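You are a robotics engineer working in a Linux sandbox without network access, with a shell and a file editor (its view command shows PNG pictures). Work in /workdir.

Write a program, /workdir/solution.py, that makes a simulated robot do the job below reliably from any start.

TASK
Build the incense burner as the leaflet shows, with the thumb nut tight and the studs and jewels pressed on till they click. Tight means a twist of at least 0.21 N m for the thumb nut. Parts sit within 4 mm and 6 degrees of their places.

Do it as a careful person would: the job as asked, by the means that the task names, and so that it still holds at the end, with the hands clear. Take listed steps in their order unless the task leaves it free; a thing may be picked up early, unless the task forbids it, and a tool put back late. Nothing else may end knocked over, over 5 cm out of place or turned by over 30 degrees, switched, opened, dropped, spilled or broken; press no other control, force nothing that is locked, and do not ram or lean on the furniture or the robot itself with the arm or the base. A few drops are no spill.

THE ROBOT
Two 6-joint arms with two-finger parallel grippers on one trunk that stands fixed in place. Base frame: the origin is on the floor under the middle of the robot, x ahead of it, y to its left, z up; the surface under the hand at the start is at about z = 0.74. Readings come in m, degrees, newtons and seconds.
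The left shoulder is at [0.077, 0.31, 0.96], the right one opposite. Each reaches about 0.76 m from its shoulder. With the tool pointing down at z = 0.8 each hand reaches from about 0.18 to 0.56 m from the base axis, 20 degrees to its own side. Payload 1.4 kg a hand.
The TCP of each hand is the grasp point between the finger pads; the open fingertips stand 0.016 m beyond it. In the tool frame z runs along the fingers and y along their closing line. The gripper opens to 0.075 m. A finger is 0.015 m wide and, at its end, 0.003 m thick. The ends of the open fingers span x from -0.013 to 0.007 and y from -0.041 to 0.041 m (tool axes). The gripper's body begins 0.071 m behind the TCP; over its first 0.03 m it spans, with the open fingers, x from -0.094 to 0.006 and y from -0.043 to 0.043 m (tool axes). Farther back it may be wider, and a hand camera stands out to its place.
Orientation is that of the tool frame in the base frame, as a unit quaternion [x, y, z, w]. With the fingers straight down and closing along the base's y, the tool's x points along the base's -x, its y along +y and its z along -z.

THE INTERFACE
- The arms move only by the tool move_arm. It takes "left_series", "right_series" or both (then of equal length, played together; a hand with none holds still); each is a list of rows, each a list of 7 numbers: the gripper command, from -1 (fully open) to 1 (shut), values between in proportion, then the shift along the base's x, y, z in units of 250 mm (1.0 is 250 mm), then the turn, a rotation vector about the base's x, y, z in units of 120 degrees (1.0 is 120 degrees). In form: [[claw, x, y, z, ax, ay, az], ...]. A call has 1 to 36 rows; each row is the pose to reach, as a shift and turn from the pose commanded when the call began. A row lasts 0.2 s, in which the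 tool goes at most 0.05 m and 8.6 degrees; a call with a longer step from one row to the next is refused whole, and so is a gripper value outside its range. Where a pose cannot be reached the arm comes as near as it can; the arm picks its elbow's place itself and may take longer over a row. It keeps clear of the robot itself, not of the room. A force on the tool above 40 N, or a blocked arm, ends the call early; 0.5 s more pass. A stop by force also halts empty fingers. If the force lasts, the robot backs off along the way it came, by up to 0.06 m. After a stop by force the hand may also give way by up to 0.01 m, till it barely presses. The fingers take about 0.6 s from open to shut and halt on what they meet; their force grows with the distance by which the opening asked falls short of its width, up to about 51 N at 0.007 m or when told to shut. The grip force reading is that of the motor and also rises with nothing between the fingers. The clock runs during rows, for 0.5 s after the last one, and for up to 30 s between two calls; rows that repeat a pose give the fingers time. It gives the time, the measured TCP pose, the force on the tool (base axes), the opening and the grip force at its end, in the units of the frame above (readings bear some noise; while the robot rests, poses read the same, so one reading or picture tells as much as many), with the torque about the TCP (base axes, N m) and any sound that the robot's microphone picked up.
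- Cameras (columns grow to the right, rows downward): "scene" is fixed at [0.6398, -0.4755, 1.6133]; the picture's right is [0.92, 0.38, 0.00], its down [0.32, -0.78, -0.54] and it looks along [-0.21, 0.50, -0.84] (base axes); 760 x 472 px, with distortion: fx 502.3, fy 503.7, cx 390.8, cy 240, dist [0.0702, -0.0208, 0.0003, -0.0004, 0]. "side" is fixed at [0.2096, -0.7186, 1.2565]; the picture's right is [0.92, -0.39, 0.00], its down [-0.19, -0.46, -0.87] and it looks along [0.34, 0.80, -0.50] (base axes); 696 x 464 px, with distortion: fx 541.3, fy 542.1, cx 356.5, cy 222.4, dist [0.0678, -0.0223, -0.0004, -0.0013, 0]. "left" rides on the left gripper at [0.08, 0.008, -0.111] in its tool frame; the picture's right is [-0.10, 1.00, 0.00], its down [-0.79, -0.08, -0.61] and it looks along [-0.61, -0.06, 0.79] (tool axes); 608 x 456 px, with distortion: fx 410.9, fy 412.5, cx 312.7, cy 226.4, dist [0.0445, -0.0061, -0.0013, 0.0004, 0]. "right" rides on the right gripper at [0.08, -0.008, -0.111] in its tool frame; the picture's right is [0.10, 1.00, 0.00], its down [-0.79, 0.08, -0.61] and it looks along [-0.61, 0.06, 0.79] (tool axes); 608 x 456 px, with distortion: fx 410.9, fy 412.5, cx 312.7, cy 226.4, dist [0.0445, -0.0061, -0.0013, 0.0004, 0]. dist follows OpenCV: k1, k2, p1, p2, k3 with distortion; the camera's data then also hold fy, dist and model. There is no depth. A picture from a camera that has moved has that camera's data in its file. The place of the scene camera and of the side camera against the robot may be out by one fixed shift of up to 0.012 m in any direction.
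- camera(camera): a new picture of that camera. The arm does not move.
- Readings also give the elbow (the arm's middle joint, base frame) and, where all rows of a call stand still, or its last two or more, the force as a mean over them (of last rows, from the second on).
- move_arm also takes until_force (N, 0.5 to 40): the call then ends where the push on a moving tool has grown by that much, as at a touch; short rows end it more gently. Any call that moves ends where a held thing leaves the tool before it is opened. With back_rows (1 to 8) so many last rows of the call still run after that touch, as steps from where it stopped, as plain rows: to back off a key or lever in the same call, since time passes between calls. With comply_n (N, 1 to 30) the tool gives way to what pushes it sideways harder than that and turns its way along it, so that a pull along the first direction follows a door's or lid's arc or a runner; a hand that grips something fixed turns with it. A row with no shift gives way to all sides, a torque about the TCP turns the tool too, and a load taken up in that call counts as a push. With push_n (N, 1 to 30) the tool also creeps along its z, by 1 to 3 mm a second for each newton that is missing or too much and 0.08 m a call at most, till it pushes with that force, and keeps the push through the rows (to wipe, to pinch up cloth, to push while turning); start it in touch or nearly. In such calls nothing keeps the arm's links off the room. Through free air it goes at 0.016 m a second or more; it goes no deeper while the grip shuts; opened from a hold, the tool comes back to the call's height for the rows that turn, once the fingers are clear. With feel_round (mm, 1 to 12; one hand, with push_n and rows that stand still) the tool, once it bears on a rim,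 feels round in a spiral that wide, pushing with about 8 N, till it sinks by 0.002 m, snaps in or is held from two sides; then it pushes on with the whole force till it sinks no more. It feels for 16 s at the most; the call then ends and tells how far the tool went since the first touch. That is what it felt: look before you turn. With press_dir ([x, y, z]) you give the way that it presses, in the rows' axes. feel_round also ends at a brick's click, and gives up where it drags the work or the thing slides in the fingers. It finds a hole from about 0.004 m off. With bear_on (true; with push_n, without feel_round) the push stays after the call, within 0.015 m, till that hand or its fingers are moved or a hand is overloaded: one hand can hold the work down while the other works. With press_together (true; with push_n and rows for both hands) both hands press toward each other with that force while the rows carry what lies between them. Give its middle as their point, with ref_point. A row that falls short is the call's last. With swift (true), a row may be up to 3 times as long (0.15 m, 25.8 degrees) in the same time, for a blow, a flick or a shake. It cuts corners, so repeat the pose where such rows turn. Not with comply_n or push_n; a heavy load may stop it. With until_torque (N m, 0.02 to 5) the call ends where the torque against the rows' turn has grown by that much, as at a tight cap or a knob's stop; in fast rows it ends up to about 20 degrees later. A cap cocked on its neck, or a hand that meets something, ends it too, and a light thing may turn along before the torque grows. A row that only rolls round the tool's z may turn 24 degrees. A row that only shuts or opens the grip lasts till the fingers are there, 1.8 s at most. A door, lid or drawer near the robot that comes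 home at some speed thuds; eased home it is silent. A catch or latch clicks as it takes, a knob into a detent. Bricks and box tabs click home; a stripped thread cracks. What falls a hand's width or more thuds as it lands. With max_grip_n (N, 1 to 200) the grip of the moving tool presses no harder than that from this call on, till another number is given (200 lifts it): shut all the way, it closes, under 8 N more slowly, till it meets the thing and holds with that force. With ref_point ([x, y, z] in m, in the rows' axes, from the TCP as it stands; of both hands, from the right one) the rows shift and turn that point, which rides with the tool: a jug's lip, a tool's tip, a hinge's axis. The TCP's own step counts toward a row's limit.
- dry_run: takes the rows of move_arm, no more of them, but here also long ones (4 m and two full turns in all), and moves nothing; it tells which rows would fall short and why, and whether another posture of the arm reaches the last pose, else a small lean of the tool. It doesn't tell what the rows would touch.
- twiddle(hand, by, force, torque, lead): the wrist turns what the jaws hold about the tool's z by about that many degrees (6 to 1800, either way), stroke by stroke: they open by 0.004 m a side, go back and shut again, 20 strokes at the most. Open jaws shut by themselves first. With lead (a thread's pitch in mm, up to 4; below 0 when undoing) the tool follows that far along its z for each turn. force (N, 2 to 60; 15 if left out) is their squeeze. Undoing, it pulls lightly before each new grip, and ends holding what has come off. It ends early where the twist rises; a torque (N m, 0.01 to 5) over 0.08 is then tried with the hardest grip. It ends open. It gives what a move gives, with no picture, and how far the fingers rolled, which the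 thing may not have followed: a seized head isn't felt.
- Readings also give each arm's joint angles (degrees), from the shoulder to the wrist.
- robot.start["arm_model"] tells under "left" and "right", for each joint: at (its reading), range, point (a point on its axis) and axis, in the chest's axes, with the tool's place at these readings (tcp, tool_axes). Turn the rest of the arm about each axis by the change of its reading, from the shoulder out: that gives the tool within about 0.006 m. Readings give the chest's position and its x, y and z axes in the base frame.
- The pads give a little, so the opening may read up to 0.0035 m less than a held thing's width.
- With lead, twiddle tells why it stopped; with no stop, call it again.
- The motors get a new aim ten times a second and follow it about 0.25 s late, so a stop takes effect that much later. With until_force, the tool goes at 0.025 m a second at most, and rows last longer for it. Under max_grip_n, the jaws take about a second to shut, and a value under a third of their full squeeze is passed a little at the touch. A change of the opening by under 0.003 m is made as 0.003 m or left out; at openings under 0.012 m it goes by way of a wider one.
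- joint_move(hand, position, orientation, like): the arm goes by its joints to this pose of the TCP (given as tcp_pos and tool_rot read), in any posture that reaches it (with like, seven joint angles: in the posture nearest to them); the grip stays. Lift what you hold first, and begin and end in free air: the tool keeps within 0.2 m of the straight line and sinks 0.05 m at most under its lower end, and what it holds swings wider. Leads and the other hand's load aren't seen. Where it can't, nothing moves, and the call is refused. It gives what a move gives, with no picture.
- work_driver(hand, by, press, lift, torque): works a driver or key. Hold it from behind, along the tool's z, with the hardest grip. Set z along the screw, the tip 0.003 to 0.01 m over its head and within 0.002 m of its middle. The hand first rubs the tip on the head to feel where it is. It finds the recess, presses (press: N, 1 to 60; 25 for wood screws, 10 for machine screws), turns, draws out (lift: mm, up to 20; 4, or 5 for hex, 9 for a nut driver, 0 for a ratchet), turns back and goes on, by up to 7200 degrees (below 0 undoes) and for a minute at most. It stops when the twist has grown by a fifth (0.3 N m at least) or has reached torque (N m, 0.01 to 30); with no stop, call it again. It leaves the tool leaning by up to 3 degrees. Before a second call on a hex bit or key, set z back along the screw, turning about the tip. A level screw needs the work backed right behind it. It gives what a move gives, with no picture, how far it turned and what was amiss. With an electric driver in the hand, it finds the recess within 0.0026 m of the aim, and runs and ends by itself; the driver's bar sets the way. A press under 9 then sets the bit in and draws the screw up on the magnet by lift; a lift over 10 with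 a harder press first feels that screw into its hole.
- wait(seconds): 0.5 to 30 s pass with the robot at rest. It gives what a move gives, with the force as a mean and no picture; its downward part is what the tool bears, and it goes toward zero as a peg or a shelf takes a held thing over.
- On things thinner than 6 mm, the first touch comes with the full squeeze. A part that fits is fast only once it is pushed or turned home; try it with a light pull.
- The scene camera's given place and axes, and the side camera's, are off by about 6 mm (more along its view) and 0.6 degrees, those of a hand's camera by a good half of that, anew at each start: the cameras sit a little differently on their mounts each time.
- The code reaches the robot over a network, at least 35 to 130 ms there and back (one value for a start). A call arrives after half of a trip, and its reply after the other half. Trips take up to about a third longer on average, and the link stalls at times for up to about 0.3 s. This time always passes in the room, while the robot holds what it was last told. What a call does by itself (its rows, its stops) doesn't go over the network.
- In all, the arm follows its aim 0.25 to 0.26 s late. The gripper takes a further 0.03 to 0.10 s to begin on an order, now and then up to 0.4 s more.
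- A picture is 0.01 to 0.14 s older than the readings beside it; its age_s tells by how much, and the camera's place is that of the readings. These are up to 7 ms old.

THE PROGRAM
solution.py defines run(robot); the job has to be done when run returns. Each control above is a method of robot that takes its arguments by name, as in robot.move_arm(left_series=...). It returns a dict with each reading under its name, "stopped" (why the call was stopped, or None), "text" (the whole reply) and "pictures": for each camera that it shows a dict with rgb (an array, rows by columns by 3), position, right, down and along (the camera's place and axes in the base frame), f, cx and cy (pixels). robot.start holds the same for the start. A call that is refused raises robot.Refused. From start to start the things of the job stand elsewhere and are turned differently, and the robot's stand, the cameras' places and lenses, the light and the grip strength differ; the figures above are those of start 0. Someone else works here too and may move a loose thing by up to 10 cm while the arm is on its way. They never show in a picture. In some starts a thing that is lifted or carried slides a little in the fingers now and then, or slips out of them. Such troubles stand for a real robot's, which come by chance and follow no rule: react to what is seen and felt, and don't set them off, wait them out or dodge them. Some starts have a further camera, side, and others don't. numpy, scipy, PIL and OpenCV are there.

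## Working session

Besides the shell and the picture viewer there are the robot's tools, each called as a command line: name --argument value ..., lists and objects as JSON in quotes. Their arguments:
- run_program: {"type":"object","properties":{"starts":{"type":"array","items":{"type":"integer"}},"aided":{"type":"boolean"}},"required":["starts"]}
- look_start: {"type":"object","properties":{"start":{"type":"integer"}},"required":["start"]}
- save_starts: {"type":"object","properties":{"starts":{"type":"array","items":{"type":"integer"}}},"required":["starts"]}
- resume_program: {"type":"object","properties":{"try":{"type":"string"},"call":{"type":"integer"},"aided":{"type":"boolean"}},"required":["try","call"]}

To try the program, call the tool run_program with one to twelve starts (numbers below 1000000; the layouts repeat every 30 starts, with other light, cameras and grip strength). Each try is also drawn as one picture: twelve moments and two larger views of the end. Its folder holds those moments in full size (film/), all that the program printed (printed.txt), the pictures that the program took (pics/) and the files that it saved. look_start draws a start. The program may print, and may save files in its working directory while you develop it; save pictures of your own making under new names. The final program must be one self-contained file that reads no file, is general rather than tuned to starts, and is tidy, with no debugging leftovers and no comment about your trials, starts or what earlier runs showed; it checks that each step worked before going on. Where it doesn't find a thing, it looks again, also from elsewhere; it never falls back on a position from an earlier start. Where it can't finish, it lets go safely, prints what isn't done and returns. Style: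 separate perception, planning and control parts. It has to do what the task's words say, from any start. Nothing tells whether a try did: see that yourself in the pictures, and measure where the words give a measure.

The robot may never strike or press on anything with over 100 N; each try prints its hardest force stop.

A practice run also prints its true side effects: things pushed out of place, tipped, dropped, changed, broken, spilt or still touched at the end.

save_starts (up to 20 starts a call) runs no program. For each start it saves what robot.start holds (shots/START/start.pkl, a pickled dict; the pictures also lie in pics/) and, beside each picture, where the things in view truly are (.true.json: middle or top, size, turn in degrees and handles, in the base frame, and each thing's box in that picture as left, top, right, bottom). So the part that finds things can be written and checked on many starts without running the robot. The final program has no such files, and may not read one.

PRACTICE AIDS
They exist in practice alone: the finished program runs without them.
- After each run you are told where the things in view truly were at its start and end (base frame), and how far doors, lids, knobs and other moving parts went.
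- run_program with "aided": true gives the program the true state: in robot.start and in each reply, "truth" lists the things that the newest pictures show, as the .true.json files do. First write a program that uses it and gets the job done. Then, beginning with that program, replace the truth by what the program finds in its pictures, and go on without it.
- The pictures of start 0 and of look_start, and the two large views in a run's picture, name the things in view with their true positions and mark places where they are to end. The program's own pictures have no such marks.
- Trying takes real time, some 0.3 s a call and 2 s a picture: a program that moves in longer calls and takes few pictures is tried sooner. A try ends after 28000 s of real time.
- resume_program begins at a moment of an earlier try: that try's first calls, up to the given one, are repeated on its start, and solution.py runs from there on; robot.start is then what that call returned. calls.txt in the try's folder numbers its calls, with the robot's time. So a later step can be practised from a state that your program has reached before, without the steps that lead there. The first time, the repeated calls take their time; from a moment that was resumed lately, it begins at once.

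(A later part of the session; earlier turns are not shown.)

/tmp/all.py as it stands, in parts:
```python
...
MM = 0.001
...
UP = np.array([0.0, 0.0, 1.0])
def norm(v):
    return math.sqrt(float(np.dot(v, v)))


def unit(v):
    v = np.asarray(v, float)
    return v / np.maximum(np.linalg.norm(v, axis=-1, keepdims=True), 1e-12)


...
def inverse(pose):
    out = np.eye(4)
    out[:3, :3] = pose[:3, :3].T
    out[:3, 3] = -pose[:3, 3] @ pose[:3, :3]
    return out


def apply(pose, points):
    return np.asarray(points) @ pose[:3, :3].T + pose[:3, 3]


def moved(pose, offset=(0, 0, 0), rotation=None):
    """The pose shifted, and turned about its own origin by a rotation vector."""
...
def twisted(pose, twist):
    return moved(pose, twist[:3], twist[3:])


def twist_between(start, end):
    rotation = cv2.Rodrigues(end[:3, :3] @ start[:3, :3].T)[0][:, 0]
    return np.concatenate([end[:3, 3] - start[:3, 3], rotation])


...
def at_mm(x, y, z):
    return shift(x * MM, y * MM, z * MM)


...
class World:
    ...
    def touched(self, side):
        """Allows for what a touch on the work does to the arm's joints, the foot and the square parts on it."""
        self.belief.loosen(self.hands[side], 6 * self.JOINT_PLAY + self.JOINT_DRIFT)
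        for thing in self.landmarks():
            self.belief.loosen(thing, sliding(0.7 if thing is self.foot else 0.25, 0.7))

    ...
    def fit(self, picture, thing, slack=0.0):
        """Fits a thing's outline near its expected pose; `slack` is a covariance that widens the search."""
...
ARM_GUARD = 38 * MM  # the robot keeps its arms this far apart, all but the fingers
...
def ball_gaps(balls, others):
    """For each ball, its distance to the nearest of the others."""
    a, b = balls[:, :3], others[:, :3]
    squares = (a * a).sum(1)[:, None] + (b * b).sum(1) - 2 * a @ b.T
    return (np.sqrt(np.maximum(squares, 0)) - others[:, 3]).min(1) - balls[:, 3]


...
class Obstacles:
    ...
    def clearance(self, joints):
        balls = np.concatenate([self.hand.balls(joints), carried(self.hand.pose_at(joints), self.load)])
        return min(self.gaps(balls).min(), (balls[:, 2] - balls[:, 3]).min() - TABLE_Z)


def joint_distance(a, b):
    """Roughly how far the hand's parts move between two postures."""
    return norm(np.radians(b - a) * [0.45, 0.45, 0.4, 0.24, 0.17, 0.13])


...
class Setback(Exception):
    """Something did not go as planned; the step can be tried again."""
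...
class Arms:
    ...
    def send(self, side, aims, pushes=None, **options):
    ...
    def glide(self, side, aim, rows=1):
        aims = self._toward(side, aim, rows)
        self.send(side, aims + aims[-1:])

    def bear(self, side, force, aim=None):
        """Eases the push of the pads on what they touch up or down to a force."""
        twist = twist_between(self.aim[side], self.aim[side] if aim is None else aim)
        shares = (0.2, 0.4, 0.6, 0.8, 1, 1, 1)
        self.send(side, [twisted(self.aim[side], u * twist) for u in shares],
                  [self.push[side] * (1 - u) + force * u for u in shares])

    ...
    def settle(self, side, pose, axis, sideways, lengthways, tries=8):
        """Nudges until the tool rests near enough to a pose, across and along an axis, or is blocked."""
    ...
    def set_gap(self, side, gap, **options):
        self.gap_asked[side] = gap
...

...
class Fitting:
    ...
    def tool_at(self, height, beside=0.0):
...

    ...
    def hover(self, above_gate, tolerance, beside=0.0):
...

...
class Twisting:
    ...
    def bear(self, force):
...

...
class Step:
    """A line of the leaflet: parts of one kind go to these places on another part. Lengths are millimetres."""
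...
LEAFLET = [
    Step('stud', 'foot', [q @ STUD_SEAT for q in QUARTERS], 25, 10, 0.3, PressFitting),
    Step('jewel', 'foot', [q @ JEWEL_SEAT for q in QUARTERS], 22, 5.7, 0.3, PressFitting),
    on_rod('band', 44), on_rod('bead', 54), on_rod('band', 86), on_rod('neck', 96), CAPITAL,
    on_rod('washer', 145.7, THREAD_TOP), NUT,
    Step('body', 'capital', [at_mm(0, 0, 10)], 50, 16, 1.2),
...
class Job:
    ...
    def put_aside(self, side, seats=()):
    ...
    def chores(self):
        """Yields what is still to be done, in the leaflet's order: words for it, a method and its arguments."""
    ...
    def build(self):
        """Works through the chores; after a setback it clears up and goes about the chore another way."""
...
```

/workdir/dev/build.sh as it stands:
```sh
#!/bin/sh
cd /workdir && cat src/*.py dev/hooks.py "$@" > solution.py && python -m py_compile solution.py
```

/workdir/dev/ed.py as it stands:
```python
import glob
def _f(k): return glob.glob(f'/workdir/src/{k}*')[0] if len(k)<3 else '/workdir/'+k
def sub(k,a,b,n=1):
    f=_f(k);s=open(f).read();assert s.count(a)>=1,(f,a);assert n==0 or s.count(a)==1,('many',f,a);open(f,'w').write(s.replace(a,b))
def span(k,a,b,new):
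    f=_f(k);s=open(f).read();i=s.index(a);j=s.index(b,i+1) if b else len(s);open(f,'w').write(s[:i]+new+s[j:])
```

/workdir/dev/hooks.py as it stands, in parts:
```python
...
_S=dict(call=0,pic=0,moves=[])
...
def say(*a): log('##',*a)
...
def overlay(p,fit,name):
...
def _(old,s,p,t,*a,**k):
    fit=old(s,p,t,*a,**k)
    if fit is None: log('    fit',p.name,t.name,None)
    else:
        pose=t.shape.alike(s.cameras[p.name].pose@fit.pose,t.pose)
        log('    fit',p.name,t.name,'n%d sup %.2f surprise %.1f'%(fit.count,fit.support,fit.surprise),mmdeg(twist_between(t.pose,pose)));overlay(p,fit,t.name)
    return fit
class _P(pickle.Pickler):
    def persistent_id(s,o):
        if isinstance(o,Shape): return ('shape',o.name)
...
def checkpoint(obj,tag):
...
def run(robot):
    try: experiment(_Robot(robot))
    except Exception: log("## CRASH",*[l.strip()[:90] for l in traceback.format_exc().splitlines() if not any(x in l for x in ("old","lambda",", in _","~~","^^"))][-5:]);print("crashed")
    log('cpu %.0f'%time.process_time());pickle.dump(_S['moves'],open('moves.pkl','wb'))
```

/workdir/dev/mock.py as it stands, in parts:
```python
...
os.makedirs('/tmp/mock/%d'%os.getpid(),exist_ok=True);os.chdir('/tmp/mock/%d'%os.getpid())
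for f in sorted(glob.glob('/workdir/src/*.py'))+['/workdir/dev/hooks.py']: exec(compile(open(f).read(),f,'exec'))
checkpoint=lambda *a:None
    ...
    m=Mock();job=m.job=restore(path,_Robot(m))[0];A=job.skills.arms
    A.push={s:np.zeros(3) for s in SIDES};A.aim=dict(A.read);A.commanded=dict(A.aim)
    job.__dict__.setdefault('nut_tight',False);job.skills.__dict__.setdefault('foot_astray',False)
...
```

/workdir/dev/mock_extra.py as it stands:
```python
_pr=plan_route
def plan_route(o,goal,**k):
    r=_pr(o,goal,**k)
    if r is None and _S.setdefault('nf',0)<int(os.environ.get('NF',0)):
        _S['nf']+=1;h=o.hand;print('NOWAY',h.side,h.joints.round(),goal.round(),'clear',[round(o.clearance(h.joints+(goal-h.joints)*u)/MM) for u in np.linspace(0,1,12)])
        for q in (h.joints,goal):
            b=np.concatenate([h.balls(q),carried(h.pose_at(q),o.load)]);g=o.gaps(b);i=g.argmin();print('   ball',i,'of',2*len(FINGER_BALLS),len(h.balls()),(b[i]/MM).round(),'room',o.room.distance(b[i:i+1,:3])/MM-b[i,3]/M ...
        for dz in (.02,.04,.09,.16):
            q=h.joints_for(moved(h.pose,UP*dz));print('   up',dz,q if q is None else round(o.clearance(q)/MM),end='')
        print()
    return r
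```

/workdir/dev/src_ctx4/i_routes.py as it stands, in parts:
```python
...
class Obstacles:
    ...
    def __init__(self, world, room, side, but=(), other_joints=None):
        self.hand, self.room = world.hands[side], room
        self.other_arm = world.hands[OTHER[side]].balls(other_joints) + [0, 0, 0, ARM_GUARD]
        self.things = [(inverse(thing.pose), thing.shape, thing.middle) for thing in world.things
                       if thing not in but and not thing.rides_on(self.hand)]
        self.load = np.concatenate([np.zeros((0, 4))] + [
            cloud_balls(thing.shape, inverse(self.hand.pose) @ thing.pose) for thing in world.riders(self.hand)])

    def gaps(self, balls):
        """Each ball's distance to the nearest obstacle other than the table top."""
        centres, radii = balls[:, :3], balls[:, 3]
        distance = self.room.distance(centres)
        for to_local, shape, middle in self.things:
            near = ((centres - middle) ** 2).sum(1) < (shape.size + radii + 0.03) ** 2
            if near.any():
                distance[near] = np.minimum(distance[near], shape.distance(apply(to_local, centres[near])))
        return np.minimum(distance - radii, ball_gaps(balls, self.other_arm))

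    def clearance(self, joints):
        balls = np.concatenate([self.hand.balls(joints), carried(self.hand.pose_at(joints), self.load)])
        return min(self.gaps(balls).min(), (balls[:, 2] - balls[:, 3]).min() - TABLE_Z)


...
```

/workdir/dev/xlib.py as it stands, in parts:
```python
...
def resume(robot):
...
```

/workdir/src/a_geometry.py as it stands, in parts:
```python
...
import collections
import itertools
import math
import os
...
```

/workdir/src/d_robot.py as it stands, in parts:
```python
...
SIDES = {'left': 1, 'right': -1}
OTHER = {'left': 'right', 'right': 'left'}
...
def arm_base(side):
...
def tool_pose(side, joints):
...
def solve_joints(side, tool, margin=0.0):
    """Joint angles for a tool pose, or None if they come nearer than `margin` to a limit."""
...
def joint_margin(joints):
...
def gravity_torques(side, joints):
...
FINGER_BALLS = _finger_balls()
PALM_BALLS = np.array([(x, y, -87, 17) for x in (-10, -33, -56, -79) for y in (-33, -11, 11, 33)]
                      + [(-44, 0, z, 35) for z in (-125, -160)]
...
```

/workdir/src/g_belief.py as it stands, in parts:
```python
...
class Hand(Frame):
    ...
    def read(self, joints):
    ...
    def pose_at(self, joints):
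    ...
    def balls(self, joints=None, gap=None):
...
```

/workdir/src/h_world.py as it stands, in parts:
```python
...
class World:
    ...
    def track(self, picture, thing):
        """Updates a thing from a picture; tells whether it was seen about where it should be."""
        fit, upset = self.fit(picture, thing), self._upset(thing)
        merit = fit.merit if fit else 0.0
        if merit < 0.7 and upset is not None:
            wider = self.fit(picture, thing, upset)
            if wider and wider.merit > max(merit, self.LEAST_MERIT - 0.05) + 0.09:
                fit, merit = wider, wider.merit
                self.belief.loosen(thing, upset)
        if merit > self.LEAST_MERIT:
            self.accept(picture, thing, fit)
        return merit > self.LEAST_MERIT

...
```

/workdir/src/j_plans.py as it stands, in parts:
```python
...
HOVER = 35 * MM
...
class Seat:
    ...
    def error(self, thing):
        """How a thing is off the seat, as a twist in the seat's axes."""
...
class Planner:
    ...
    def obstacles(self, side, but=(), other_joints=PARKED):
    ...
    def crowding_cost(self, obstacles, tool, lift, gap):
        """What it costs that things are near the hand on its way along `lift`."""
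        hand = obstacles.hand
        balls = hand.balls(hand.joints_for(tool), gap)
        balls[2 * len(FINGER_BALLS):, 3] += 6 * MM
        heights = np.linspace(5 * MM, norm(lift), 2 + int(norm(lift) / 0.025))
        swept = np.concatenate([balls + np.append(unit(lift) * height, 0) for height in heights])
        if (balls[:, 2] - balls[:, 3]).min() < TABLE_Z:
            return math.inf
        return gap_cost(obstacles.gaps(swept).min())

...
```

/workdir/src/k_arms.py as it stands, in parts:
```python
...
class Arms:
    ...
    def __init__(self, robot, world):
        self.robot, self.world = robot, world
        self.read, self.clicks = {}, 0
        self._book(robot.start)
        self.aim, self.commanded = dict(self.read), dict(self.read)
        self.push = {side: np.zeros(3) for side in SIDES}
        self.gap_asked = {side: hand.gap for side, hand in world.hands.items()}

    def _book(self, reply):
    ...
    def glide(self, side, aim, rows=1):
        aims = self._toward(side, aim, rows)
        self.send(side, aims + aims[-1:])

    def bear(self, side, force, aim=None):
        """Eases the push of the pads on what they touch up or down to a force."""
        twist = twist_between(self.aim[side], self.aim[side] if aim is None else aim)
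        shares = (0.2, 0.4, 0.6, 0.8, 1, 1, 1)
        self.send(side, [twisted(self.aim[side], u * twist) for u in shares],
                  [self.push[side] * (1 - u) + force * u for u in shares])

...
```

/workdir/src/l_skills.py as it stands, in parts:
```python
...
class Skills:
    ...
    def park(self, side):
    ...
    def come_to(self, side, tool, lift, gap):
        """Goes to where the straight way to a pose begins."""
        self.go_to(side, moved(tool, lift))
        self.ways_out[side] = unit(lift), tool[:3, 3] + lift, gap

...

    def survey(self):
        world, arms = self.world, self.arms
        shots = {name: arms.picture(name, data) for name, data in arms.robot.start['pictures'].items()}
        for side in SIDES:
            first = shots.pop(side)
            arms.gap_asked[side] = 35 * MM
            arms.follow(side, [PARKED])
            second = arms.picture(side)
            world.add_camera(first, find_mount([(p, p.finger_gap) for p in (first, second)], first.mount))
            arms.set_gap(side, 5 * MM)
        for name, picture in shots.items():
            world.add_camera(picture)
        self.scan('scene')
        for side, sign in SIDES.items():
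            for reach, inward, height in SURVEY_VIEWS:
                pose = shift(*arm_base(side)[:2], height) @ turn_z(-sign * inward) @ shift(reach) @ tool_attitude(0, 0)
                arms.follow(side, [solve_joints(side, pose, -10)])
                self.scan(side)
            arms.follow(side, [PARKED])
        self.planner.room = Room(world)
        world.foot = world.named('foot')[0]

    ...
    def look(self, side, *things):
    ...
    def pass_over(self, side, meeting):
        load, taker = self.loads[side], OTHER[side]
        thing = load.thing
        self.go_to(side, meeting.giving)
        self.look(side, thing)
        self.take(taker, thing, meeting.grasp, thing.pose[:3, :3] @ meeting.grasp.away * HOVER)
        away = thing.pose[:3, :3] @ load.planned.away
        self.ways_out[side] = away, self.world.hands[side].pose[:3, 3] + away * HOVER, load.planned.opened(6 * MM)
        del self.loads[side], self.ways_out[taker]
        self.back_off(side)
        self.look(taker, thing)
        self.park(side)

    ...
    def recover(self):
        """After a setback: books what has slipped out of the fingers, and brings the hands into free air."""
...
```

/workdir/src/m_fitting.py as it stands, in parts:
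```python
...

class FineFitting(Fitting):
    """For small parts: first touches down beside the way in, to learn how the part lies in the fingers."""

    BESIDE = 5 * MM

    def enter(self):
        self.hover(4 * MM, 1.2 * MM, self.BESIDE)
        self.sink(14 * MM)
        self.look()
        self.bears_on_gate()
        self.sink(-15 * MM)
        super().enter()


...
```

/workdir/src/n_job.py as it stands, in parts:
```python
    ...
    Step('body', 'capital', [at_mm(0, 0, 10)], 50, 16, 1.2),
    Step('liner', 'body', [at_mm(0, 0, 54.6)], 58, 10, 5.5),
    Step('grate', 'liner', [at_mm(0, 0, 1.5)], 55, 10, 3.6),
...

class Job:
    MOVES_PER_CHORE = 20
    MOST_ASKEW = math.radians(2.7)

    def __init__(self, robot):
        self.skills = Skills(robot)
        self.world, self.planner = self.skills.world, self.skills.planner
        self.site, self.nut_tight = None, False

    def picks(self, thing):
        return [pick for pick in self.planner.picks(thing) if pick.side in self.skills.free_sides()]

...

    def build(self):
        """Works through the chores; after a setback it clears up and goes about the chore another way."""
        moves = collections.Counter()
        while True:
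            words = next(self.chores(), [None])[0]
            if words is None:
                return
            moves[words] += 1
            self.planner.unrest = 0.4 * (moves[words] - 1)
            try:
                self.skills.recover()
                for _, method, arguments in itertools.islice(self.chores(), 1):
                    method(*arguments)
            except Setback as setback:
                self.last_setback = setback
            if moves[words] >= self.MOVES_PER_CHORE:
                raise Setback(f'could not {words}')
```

```bash
cd /workdir/dev && cat > /tmp/p4.py <<'E'
from ed import *
sub('i','''        self.other_arm = world.hands[OTHER[side]].balls(other_joints) + [0, 0, 0, ARM_GUARD]
''','''        self.other_arm = world.hands[OTHER[side]].balls(other_joints)
        self.other_arm[FINGERS:, 3] += ARM_GUARD
''')
span('i','    def gaps(self','    def clearance','''    def gaps(self, balls):
        """For the balls of an arm, fingers first: the distance to the nearest obstacle other than the table top."""
        centres, radii = balls[:, :3], balls[:, 3]
        distance = self.room.distance(centres)
        for to_local, shape, middle in self.things:
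            near = ((centres - middle) ** 2).sum(1) < (shape.size + radii + 0.04) ** 2
            if near.any():
                distance[near] = np.minimum(distance[near], shape.distance(apply(to_local, centres[near])))
        gaps = np.minimum(distance - radii, ball_gaps(balls, self.other_arm))
        limbs = slice(FINGERS, len(self.other_arm))
        gaps[limbs] = np.minimum(gaps[limbs], ball_gaps(balls[limbs], self.other_arm[:FINGERS]) - ARM_GUARD)
        return gaps

''')
sub('d','PALM_BALLS = np','FINGERS = 2 * len(FINGER_BALLS)\nPALM_BALLS = np')
sub('j','balls[2 * len(FINGER_BALLS):, 3]','balls[FINGERS:, 3]')
span('i','def plan_route',None,'''def way_into_the_open(obstacles, joints):
    """Short steps, each the one that gains most room, by which an arm gets out of a tight place."""
    way = [joints]
    while len(way) < 6 and obstacles.clearance(way[-1]) < 0.04:
        pose = obstacles.hand.pose_at(way[-1])
        steps = [way[-1] + step * 0.025 / joint_distance(0, step) for step in np.concatenate([np.eye(6), -np.eye(6)])]
        steps += [obstacles.hand.joints_for(moved(pose, step * 0.025)) for step in np.concatenate([np.eye(3), -np.eye(3)])]
        best = max([way[-1]] + [step for step in steps if step is not None and joint_margin(step) > 0], key=obstacles.clearance)
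        if best is way[-1]:
            break
        way.append(best)
    return way[1:]


def ways_up(obstacles, joints):
    """Ways, as lists of postures, on which a route may leave a posture or, backwards, arrive at it."""
    hand, ways = obstacles.hand, [[]]
    escape = way_into_the_open(obstacles, joints)
    for before, height in [([], 0.04), ([], 0.09), (escape, 0.0), (escape, 0.12), (escape, 0.22)]:
        pose = hand.pose_at((before or [joints])[-1])
        inward = unit((arm_base(hand.side) - pose[:3, 3]) * [1, 1, 0])
        raised = [hand.joints_for(moved(pose, (UP + inward * back) * height), 2) for back in (0, 0.3, 0.6, 1.0, 1.6)]
        ways += [before + [posture] for posture in raised if posture is not None][:1]
    return ways


def plan_route(obstacles, goal):
    """Postures to pass through on a clear way to the goal, or None; a roomy way is preferred."""
    start = obstacles.hand.joints
    ends = [(joints, obstacles.clearance(joints) - 3 * MM) for joints in (start, goal)]

    @functools.cache
    def passable(a, b, margin):
        postures = np.linspace(a, b, int(joint_distance(np.array(a), np.array(b)) / 0.018) + 3)[1:]
        return all(obstacles.clearance(joints) > min(margin, *(gap + 9 * margin * joint_distance(end, joints) for end, gap in ends))
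                   for joints in postures)

    def length(route):
        return sum(joint_distance(a, b) + 0.03 for a, b in zip(route, route[1:]))

    if passable(tuple(start), tuple(goal), 0.022):
        return [goal]
    drawn_in = [[np.concatenate([end[:1], bent, [0, end[5]]]) for end in (start, goal)]
                for bent in ((15, 85, 55), (-5, 90, 70), (-15, 110, 70), (-10, 100, 10))]
    routes = sorted(([start] + up + over + down[::-1] + [goal]
                     for up, down in itertools.product(ways_up(obstacles, start), ways_up(obstacles, goal))
                     for over in [[]] + drawn_in + [[(a + b) / 2] for a, b in drawn_in]), key=length)
    return next((route[1:] for margin in (0.022, 0.008) for route in routes
                 if all(passable(tuple(a), tuple(b), margin) for a, b in zip(route, route[1:]))), None)


''')
sub('a','import itertools\n','import functools\nimport itertools\n')
sub('h','max(merit, self.LEAST_MERIT - 0.05) + 0.09:','max(merit, self.LEAST_MERIT - 0.05) + 0.07 + 3 / wider.count:')
# ---- relax / back off
sub('k','''        self.send(side, aims + aims[-1:])

    def joints_for''','''        self.send(side, aims + aims[-1:])
        self.free_lead[side] = twist_between(self.read[side], self.aim[side])

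    def relax(self, side):
        """Takes the strain off whatever the hand touches."""
        self.bear(side, np.zeros(3), twisted(self.read[side], self.free_lead[side]))

    def joints_for''')
sub('k','''        self.push = {side: np.zeros(3) for side in SIDES}
''','''        self.push = {side: np.zeros(3) for side in SIDES}
        self.free_lead = {side: np.zeros(6) for side in SIDES}  # of the aim over a tool that touches nothing
''')
E
PYTHONPATH=. python /tmp/p4.py; cd ..; NF=3 python dev/mock.py 'runs/014*44/cp/0025*' & cd /workdir; NF=2 python dev/mock.py 'runs/014*9/cp/0025*' > /tmp/o2; wait; cat /tmp/o2; cat > dev/t15.py <<'E'
exec(open('/workdir/dev/load.py').read())
R=[]
for f in glob.glob('runs/0[12]*/moves.pkl'):
    for m in pickle.load(open(f,'rb')):
        if m[6] in('go','survey'):
            a,r=solve_joints(m[0],m[3],-30),solve_joints(m[0],m[4],-30)
            if a is not None and r is not None: R.append((f.split('_')[1][:7],m[0],a-r,gravity_torques(m[0],r),twist_between(m[4],m[3])[:3]/MM))
for k in sorted({r[:2] for r in R}):
    d=np.array([r[2] for r in R if r[:2]==k]);g=np.array([r[3] for r in R if r[:2]==k]);t=np.array([r[4] for r in R if r[:2]==k])
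    print(k,len(d),'mean',d.mean(0),'sd',d.std(0),'xyz',t.mean(0),t.std(0))
E
python dev/t15.py
```

```text
014_start44 r/src/l_skills.py", line 48, in come_to
    self.go_to(side, moved(tool, lift))
    ~~~~~~~~~~^^^^^^^^^^^^^^^^^^^^^^^^^
  File "/workdir/src/l_skills.py", line 40, in go_to
    self.go(side, self.arms.joints_for(side, pose))
    ~~~~~~~^^^^^^^^^^^^^^^^^^^^^^^^^^^^^^^^^^^^^^^^
  File "/workdir/src/l_skills.py", line 37, in go
    self.arms.follow(side, route)
    ~~~~~~~~~~~~~~~~^^^^^^^^^^^^^
  File "/workdir/src/k_arms.py", line 105, in follow
    self.free_lead[side] = twist_between(self.read[side], self.aim[side])
    ^^^^^^^^^^^^^^
AttributeError: 'Arms' object has no attribute 'free_lead'
 calls 26 cpu 0 moves 1 {}
014_start9 r/src/l_skills.py", line 48, in come_to
    self.go_to(side, moved(tool, lift))
    ~~~~~~~~~~^^^^^^^^^^^^^^^^^^^^^^^^^
  File "/workdir/src/l_skills.py", line 40, in go_to
    self.go(side, self.arms.joints_for(side, pose))
    ~~~~~~~^^^^^^^^^^^^^^^^^^^^^^^^^^^^^^^^^^^^^^^^
  File "/workdir/src/l_skills.py", line 37, in go
    self.arms.follow(side, route)
    ~~~~~~~~~~~~~~~~^^^^^^^^^^^^^
  File "/workdir/src/k_arms.py", line 105, in follow
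    self.free_lead[side] = twist_between(self.read[side], self.aim[side])
    ^^^^^^^^^^^^^^
AttributeError: 'Arms' object has no attribute 'free_lead'
 calls 26 cpu 0 moves 1 {}
```

```bash
cd /workdir; sed -i "s/A.push={s:np.zeros(3) for s in SIDES};A.aim/A.free_lead={s:np.zeros(6) for s in SIDES};A.push={s:np.zeros(3) for s in SIDES};A.aim/" dev/mock.py;  NF=3 python dev/mock.py 'runs/014*44/cp/0025*' & cd /workdir; NF=2 python dev/mock.py 'runs/014*9/cp/0025*' > /tmp/o2; wait; cat /tmp/o2; sed -i "s/in('go','survey')/in('go','survey','follow')/" dev/t15.py; python dev/t15.py
```

```text
014_start44 ok calls 425 cpu 19 moves 22 {}
014_start9 ok calls 436 cpu 24 moves 22 {}
('start44', 'left') 80 mean [-0.    0.25  0.05 -0.08 -0.05  0.  ] sd [0.23 0.67 0.87 0.8  0.3  0.31] xyz [-0.55  0.17 -1.81] [1.37 1.56 3.25]
('start44', 'right') 37 mean [-0.09  0.06  0.12 -0.11  0.11 -0.06] sd [0.36 0.32 0.61 0.49 0.27 0.35] xyz [-0.39 -0.16 -0.87] [1.59 1.52 1.93]
('start9/', 'left') 65 mean [ 0.05  0.1   0.14 -0.17 -0.07  0.03] sd [0.3  0.43 0.64 0.65 0.39 0.32] xyz [-0.3   0.15 -1.16] [1.28 1.44 2.45]
('start9/', 'right') 29 mean [-0.05  0.56 -0.02 -0.48  0.09 -0.06] sd [0.28 3.17 0.93 2.72 0.36 0.4 ] xyz [ 0.28  0.68 -4.77] [ 4.05  5.53 23.42]
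```

```bash
cd /workdir/dev && cat > /tmp/p5.py <<'E'
from ed import *
sub('k','''        self.free_lead[side] = twist_between(self.read[side], self.aim[side])
''','')
sub('k','''        self.free_lead = {side: np.zeros(6) for side in SIDES}  # of the aim over a tool that touches nothing
''','')
sub('k','self.bear(side, np.zeros(3), twisted(self.read[side], self.free_lead[side]))','self.glide(side, self.read[side], 2)')
span('l','        self.ways_out[side] = unit(lift), tool','    def survey','''        self.ways_out[side] = unit(lift), moved(tool, lift), gap

    def back_off(self, side):
        arms, hand, (away, start, gap) = self.arms, self.world.hands[side], self.ways_out[side]
        if arms.push[side].any():
            arms.bear(side, np.zeros(3))
        if side not in self.loads and arms.gap_asked[side] != gap:
            arms.relax(side)
            arms.set_gap(side, gap)
        height = (start - hand.pose)[:3, 3] @ away
        if height > 5 * MM:
            straight = moved(hand.pose, away * height)
            joints = arms.joints_for(side, start if hand.joints_for(straight) is None else straight)
            arms.glide(side, tool_pose(side, joints), 2 + int(height / 0.015))
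        del self.ways_out[side]

''')
sub('l',"away, self.world.hands[side].pose[:3, 3] + away * HOVER, load","away, moved(self.world.hands[side].pose, away * HOVER), load")
sub('m','class FineFitting(Fitting):','''class Placing(Fitting):
    """For parts that lie loose in their seats: centres them by eye just over it, and lets go without pressing."""

    def enter(self):
        self.hover(5 * MM, 2 * MM)
        self.look()

    def drive_home(self):
        for _ in range(3):
            self.arms.settle(self.side, self.tool_at(2 * MM), UP, self.AIM, 1.2 * MM)
            self.look()
            if self.height < 4 * MM and norm(self.seat.error(self.thing)[:2]) < 1.2 * MM:
                return
        self.world.touched(self.side)
        raise Setback(f'the {self.thing.name} does not get to the middle of its seat')


class FineFitting(Fitting):''')
span('n',"    Step('liner'",']\n\n\nclass Job','''    Step('liner', 'body', [at_mm(0, 0, 56.3)], 58, 8, 5.5, Placing),
    Step('grate', 'liner', [at_mm(0, 0, 3.6)], 55, 25, 3.6, Placing),
    Step('lid', 'liner', [at_mm(0, 0, 28.4)], 30, 7.6, 2.2, Placing),
''')
span('n','    def build(self',None,'''    def build(self):
        """Works through the chores; after a setback it clears up and goes about the chore another way."""
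        moves, trouble = collections.Counter(), None
        for words in iter(lambda: next(self.chores(), [None])[0], None):
            if moves[words] == self.MOVES_PER_CHORE:
                raise Setback(f'could not {words}: {trouble}')
            self.planner.unrest = 0.4 * moves[words]
            moves[words] += 1
            try:
                self.skills.recover()
                for _, method, arguments in itertools.islice(self.chores(), 1):
                    method(*arguments)
            except Setback as setback:
                trouble = setback

    def withdraw(self):
        """Puts down whatever is still held, and takes the hands clear of the work."""
        for _ in range(5):
            try:
                self.skills.recover()
                for side in list(self.skills.loads):
                    self.put_aside(side)
                for side in SIDES:
                    self.skills.park(side)
                return
            except Setback:
                self.planner.unrest += 0.4


def run(robot):
    job = Job(robot)
    try:
        job.skills.survey()
        job.build()
        print('The incense burner is built.')
    except Setback as setback:
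        print(f'The incense burner is not finished from this step of the leaflet on: {setback}.')
    job.withdraw()
''')
sub('dev/hooks.py',"overlay(p,fit,t.name)\n    return fit","""overlay(p,fit,t.name)
        if not a and fit.support>.4:
            C=inverse(s.cameras[p.name].pose);_S.setdefault('fits',[]).append((p.call,p.name,t.name,fit.pose,fit.support,p.mount,p.finger_gap,C@t.pose,isinstance(t.parent,Hand),[(o.name,C@o.pose) for o in s.things if o is not t and norm(o.middle-t.middle)<.2]))
    return fit""")
sub('dev/hooks.py',"pickle.dump(_S['moves'],open('moves.pkl','wb'))","pickle.dump(_S['moves'],open('moves.pkl','wb'));pickle.dump(_S.get('fits'),open('fits.pkl','wb'))")
E
PYTHONPATH=. python /tmp/p5.py; cat > x7.py <<'E'
Job.MOVES_PER_CHORE=6
def experiment(robot):
    if robot.start['t']>1: job=resume(robot)[0]
    else: job=Job(robot);job.skills.survey()
    while True:
        try: job.build();say('ALL DONE');break
        except Setback as e:
            if LEAFLET[0].name in('stud','jewel') and LEAFLET[0].name in str(e).split(':')[0]: say('SKIP');del LEAFLET[0]
            else: say('GAVE UP');break
    job.withdraw();checkpoint((job,),'end')
E
cd ..; dev/build.sh dev/xlib.py dev/x7.py; python dev/mock.py 'runs/014*44/cp/0025*'; free -m | head -2; df -h /workdir | tail -1; du -sh runs
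```

```text
014_start44 ok calls 445 cpu 20 moves 22 {}
               total        used        free      shared  buff/cache   available
Mem:            3984         320        3633          13         252        3664
/dev/vda        252G  2.3G   79G   3% /
674M	runs
```

run_program --starts '[100,101,102,103,104,105]'

```text
start 100: the program ran to its end; ended at 376 s after 262 calls; force stops 0; side effects: bu jewel0 is still touched; picture: runs/026_start100/film.png
truly, at the start (base frame, m): burner foot middle [0.5, -0.082, 0.822], turned -90.0 degrees; brass band middle [0.34, -0.023, 0.745], turned 128.0 degrees; turned bead middle [0.554, 0.081, 0.756], turned -21.0 degrees; brass band middle [0.633, -0.125, 0.745], turned 76.0 degrees; flared neck middle [0.566, 0.341, 0.752], turned -92.0 degrees; square capital middle [0.681, 0.286, 0.753], turned -156.0 degrees; thick washer middle [0.681, 0.077, 0.743], turned -121.0 degrees; burner body middle [0.622, -0.218, 0.79], turned 12.0 degrees; brass liner middle [0.764, -0.397, 0.758], turned -96.0 degrees; iron grate middle [0.581, -0.501, 0.75], turned -115.0 degrees; pierced lid middle [0.485, -0.285, 0.766], turned 152.0 degrees; thumb nut middle [0.461, 0.079, 0.747], turned -160.0 degrees; brass corner stud middle [0.275, -0.325, 0.749], turned -153.0 degrees; red jewel middle [0.34, -0.128, 0.746], turned -131.0 degrees; brass corner stud middle [0.341, -0.203, 0.749], turned 68.0 degrees; red jewel middle [0.621, 0.018, 0.746], turned -170.0 degrees
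truly, at the end (base frame, m): burner foot middle [0.335, 0.061, 0.822], turned -88.0 degrees; brass band middle [0.282, -0.081, 0.745], turned 128.0 degrees; turned bead middle [0.554, 0.081, 0.756], turned -21.0 degrees; brass band middle [0.633, -0.125, 0.745], turned 76.0 degrees; flared neck middle [0.566, 0.341, 0.752], turned -92.0 degrees; square capital middle [0.681, 0.286, 0.753], turned -156.0 degrees; thick washer middle [0.681, 0.077, 0.743], turned -121.0 degrees; burner body middle [0.622, -0.218, 0.79], turned 12.0 degrees; brass liner middle [0.764, -0.397, 0.758], turned -96.0 degrees; iron grate middle [0.581, -0.501, 0.75], turned -115.0 degrees; pierced lid middle [0.485, -0.285, 0.766], turned 152.0 degrees; thumb nut middle [0.459, 0.081, 0.747], turned -162.0 degrees; brass corner stud middle [0.277, 0.116, 0.768], turned -98.0 degrees; red jewel middle [0.337, 0.022, 0.777], turned -131.0 degrees; brass corner stud middle [0.341, -0.203, 0.749], turned 68.0 degrees; red jewel middle [0.621, 0.018, 0.746], turned -170.0 degrees

start 101: the program ran to its end; ended at 524 s after 367 calls; force stops 0; side effects: bu jewel3 is still touched; picture: runs/026_start101/film.png
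truly, at the start (base frame, m): burner foot middle [0.472, -0.036, 0.822], turned -105.0 degrees; brass band middle [0.387, 0.103, 0.745], turned -106.0 degrees; turned bead middle [0.479, 0.182, 0.756], turned 87.0 degrees; brass band middle [0.607, 0.335, 0.745], turned 76.0 degrees; flared neck middle [0.476, 0.273, 0.752], turned 175.0 degrees; square capital middle [0.57, 0.222, 0.753], turned -3.0 degrees; thick washer middle [0.654, 0.261, 0.743], turned 160.0 degrees; burner body middle [0.629, -0.229, 0.79], turned -20.0 degrees; brass liner middle [0.63, -0.366, 0.758], turned 165.0 degrees; iron grate middle [0.609, -0.108, 0.75], turned -10.0 degrees; pierced lid middle [0.518, -0.235, 0.766], turned 85.0 degrees; thumb nut middle [0.399, 0.268, 0.747], turned -38.0 degrees; brass corner stud middle [0.466, 0.118, 0.749], turned -138.0 degrees; red jewel middle [0.64, 0.034, 0.746], turned 115.0 degrees; brass corner stud middle [0.5, 0.088, 0.749], turned 106.0 degrees; red jewel middle [0.349, -0.327, 0.746], turned -2.0 degrees
truly, at the end (base frame, m): burner foot middle [0.3, -0.026, 0.822], turned -100.0 degrees; brass band middle [0.405, 0.356, 0.745], turned -59.0 degrees; turned bead middle [0.479, 0.182, 0.756], turned 87.0 degrees; brass band middle [0.607, 0.335, 0.745], turned 76.0 degrees; flared neck middle [0.476, 0.273, 0.752], turned 175.0 degrees; square capital middle [0.57, 0.222, 0.753], turned -3.0 degrees; thick washer middle [0.654, 0.261, 0.743], turned 160.0 degrees; burner body middle [0.629, -0.229, 0.79], turned -20.0 degrees; brass liner middle [0.63, -0.366, 0.758], turned 165.0 degrees; iron grate middle [0.609, -0.108, 0.75], turned -10.0 degrees; pierced lid middle [0.518, -0.235, 0.766], turned 85.0 degrees; thumb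 nut middle [0.399, 0.268, 0.747], turned -38.0 degrees; brass corner stud middle [0.252, 0.04, 0.761], turned -4.0 degrees; red jewel middle [0.64, 0.034, 0.746], turned 115.0 degrees; brass corner stud middle [0.233, -0.074, 0.762], turned 144.0 degrees; red jewel middle [0.349, -0.327, 0.746], turned -2.0 degrees

start 102: the program ran to its end; ended at 582 s after 418 calls; force stops 0; side effects: bu stud3 is still touched; picture: runs/026_start102/film.png
truly, at the start (base frame, m): burner foot middle [0.5, 0.018, 0.822], turned -90.0 degrees; brass band middle [0.473, -0.176, 0.745], turned 30.0 degrees; turned bead middle [0.401, 0.245, 0.756], turned -101.0 degrees; brass band middle [0.322, -0.067, 0.745], turned 89.0 degrees; flared neck middle [0.713, 0.318, 0.752], turned 110.0 degrees; square capital middle [0.625, 0.158, 0.753], turned -101.0 degrees; thick washer middle [0.326, 0.041, 0.743], turned 178.0 degrees; burner body middle [0.605, -0.146, 0.79], turned -102.0 degrees; brass liner middle [0.595, -0.265, 0.758], turned 97.0 degrees; iron grate middle [0.574, -0.42, 0.75], turned 134.0 degrees; pierced lid middle [0.629, 0.011, 0.766], turned -159.0 degrees; thumb nut middle [0.506, 0.188, 0.747], turned -10.0 degrees; brass corner stud middle [0.482, 0.123, 0.749], turned -6.0 degrees; red jewel middle [0.533, 0.331, 0.746], turned -166.0 degrees; brass corner stud middle [0.358, -0.003, 0.749], turned 50.0 degrees; red jewel middle [0.402, -0.054, 0.746], turned 120.0 degrees
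truly, at the end (base frame, m): burner foot middle [0.298, 0.016, 0.822], turned -109.0 degrees; brass band middle [0.473, -0.176, 0.745], turned 30.0 degrees; turned bead middle [0.401, 0.245, 0.756], turned -101.0 degrees; brass band middle [0.312, -0.085, 0.745], turned 90.0 degrees; flared neck middle [0.713, 0.318, 0.752], turned 110.0 degrees; square capital middle [0.625, 0.158, 0.753], turned -101.0 degrees; thick washer middle [0.393, 0.401, 0.743], turned 165.0 degrees; burner body middle [0.605, -0.146, 0.79], turned -102.0 degrees; brass liner middle [0.595, -0.265, 0.758], turned 97.0 degrees; iron grate middle [0.574, -0.42, 0.75], turned 134.0 degrees; pierced lid middle [0.629, 0.011, 0.766], turned -159.0 degrees; thumb nut middle [0.506, 0.188, 0.747], turned -10.0 degrees; brass corner stud middle [0.224, -0.02, 0.761], turned -128.0 degrees; red jewel middle [0.533, 0.331, 0.746], turned -166.0 degrees; brass corner stud middle [0.372, 0.051, 0.762], turned 125.0 degrees; red jewel middle [0.402, -0.054, 0.746], turned 120.0 degrees

start 103: the program ran to its end; ended at 163 s after 119 calls; force stops 0; side effects: bu stud2 is still touched; picture: runs/026_start103/film.png
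truly, at the start (base frame, m): burner foot middle [0.5, 0.018, 0.822], turned -90.0 degrees; brass band middle [0.56, 0.15, 0.745], turned -133.0 degrees; turned bead middle [0.381, 0.25, 0.756], turned 134.0 degrees; brass band middle [0.608, 0.387, 0.745], turned -63.0 degrees; flared neck middle [0.596, 0.27, 0.752], turned -157.0 degrees; square capital middle [0.451, 0.432, 0.753], turned 85.0 degrees; thick washer middle [0.353, 0.145, 0.743], turned -39.0 degrees; burner body middle [0.623, -0.167, 0.79], turned -83.0 degrees; brass liner middle [0.588, -0.313, 0.758], turned 100.0 degrees; iron grate middle [0.319, -0.226, 0.75], turned 117.0 degrees; pierced lid middle [0.438, -0.362, 0.766], turned -85.0 degrees; thumb nut middle [0.375, 0.328, 0.747], turned 5.0 degrees; brass corner stud middle [0.614, 0.084, 0.749], turned 110.0 degrees; red jewel middle [0.605, 0.013, 0.746], turned 29.0 degrees; brass corner stud middle [0.499, -0.27, 0.749], turned -25.0 degrees; red jewel middle [0.658, -0.059, 0.746], turned -76.0 degrees
truly, at the end (base frame, m): burner foot middle [0.419, 0.054, 0.822], turned 109.0 degrees; brass band middle [0.56, 0.15, 0.745], turned -133.0 degrees; turned bead middle [0.381, 0.25, 0.756], turned 134.0 degrees; brass band middle [0.608, 0.387, 0.745], turned -63.0 degrees; flared neck middle [0.596, 0.27, 0.752], turned -157.0 degrees; square capital middle [0.451, 0.432, 0.753], turned 85.0 degrees; thick washer middle [0.353, 0.145, 0.743], turned -39.0 degrees; burner body middle [0.623, -0.167, 0.79], turned -83.0 degrees; brass liner middle [0.588, -0.313, 0.758], turned 100.0 degrees; iron grate middle [0.319, -0.226, 0.75], turned 117.0 degrees; pierced lid middle [0.438, -0.362, 0.766], turned -85.0 degrees;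 thumb nut middle [0.375, 0.328, 0.747], turned 5.0 degrees; brass corner stud middle [0.614, 0.084, 0.749], turned 110.0 degrees; red jewel middle [0.605, 0.013, 0.746], turned 29.0 degrees; brass corner stud middle [0.499, -0.27, 0.749], turned -25.0 degrees; red jewel middle [0.658, -0.059, 0.746], turned -76.0 degrees

start 104: the program ran to its end; ended at 968 s after 683 calls; force stops 0; side effects: none; picture: runs/026_start104/film.png
truly, at the start (base frame, m): burner foot middle [0.5, 0.068, 0.822], turned -90.0 degrees; brass band middle [0.549, 0.289, 0.745], turned -155.0 degrees; turned bead middle [0.319, 0.404, 0.756], turned 169.0 degrees; brass band middle [0.417, 0.266, 0.745], turned 1.0 degrees; flared neck middle [0.359, 0.162, 0.752], turned 53.0 degrees; square capital middle [0.499, 0.47, 0.753], turned 12.0 degrees; thick washer middle [0.489, 0.205, 0.743], turned -5.0 degrees; burner body middle [0.608, -0.087, 0.79], turned -84.0 degrees; brass liner middle [0.503, -0.324, 0.758], turned 79.0 degrees; iron grate middle [0.636, -0.22, 0.75], turned -148.0 degrees; pierced lid middle [0.488, -0.092, 0.766], turned -95.0 degrees; thumb nut middle [0.518, 0.378, 0.747], turned 53.0 degrees; brass corner stud middle [0.469, -0.209, 0.749], turned -178.0 degrees; red jewel middle [0.388, -0.015, 0.746], turned -27.0 degrees; brass corner stud middle [0.653, 0.092, 0.749], turned 51.0 degrees; red jewel middle [0.606, 0.073, 0.746], turned -5.0 degrees
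truly, at the end (base frame, m): burner foot middle [0.348, 0.095, 0.822], turned -90.0 degrees; brass band middle [0.348, 0.096, 0.831], turned 159.0 degrees; turned bead middle [0.348, 0.094, 0.81], turned -167.0 degrees; brass band middle [0.348, 0.095, 0.789], turned 30.0 degrees; flared neck middle [0.349, 0.096, 0.848], turned 59.0 degrees; square capital middle [0.348, 0.095, 0.872], turned 1.0 degrees; thick washer middle [0.348, 0.096, 0.888], turned -30.0 degrees; burner body middle [0.348, 0.096, 0.919], turned -89.0 degrees; brass liner middle [0.348, 0.097, 0.944], turned -180.0 degrees; iron grate middle [0.347, 0.096, 0.94], turned -88.0 degrees; pierced lid middle [0.347, 0.098, 0.981], turned -90.0 degrees; thumb nut middle [0.348, 0.095, 0.899], turned -34.0 degrees; brass corner stud middle [0.469, -0.209, 0.749], turned -178.0 degrees; red jewel middle [0.386, 0.095, 0.776], turned -17.0 degrees; brass corner stud middle [0.653, 0.092, 0.749], turned 51.0 degrees; red jewel middle [0.348, 0.134, 0.777], turned 38.0 degrees

start 105: the program ran to its end; ended at 324 s after 229 calls; force stops 1, the hardest at 40 N; side effects: bu stud3 is still touched; picture: runs/026_start105/film.png
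truly, at the start (base frame, m): burner foot middle [0.5, -0.032, 0.822], turned -90.0 degrees; brass band middle [0.371, -0.012, 0.745], turned 37.0 degrees; turned bead middle [0.629, 0.247, 0.756], turned -35.0 degrees; brass band middle [0.355, 0.068, 0.745], turned 93.0 degrees; flared neck middle [0.316, 0.274, 0.752], turned 95.0 degrees; square capital middle [0.562, 0.11, 0.753], turned -106.0 degrees; thick washer middle [0.509, 0.2, 0.743], turned -104.0 degrees; burner body middle [0.642, -0.252, 0.79], turned 4.0 degrees; brass liner middle [0.485, -0.428, 0.758], turned -170.0 degrees; iron grate middle [0.523, -0.278, 0.75], turned 27.0 degrees; pierced lid middle [0.306, -0.125, 0.766], turned 84.0 degrees; thumb nut middle [0.569, 0.365, 0.747], turned 124.0 degrees; brass corner stud middle [0.4, 0.134, 0.749], turned -54.0 degrees; red jewel middle [0.643, 0.074, 0.746], turned -31.0 degrees; brass corner stud middle [0.296, -0.185, 0.749], turned 52.0 degrees; red jewel middle [0.5, -0.131, 0.746], turned 60.0 degrees
truly, at the end (base frame, m): burner foot middle [0.333, 0.032, 0.822], turned 90.0 degrees; brass band middle [0.372, -0.469, 0.745], turned -37.0 degrees; turned bead middle [0.629, 0.247, 0.756], turned -35.0 degrees; brass band middle [0.416, 0.308, 0.745], turned 138.0 degrees; flared neck middle [0.316, 0.274, 0.752], turned 95.0 degrees; square capital middle [0.562, 0.11, 0.753], turned -106.0 degrees; thick washer middle [0.509, 0.2, 0.743], turned -104.0 degrees; burner body middle [0.647, -0.256, 0.79], turned 5.0 degrees; brass liner middle [0.485, -0.428, 0.758], turned -170.0 degrees; iron grate middle [0.523, -0.278, 0.75], turned 27.0 degrees; pierced lid middle [0.308, -0.139, 0.766], turned 95.0 degrees; thumb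 nut middle [0.569, 0.365, 0.747], turned 124.0 degrees; brass corner stud middle [0.4, 0.134, 0.749], turned -54.0 degrees; red jewel middle [0.643, 0.074, 0.746], turned -31.0 degrees; brass corner stud middle [0.275, 0.09, 0.761], turned -176.0 degrees; red jewel middle [0.5, -0.131, 0.746], turned 60.0 degrees
```

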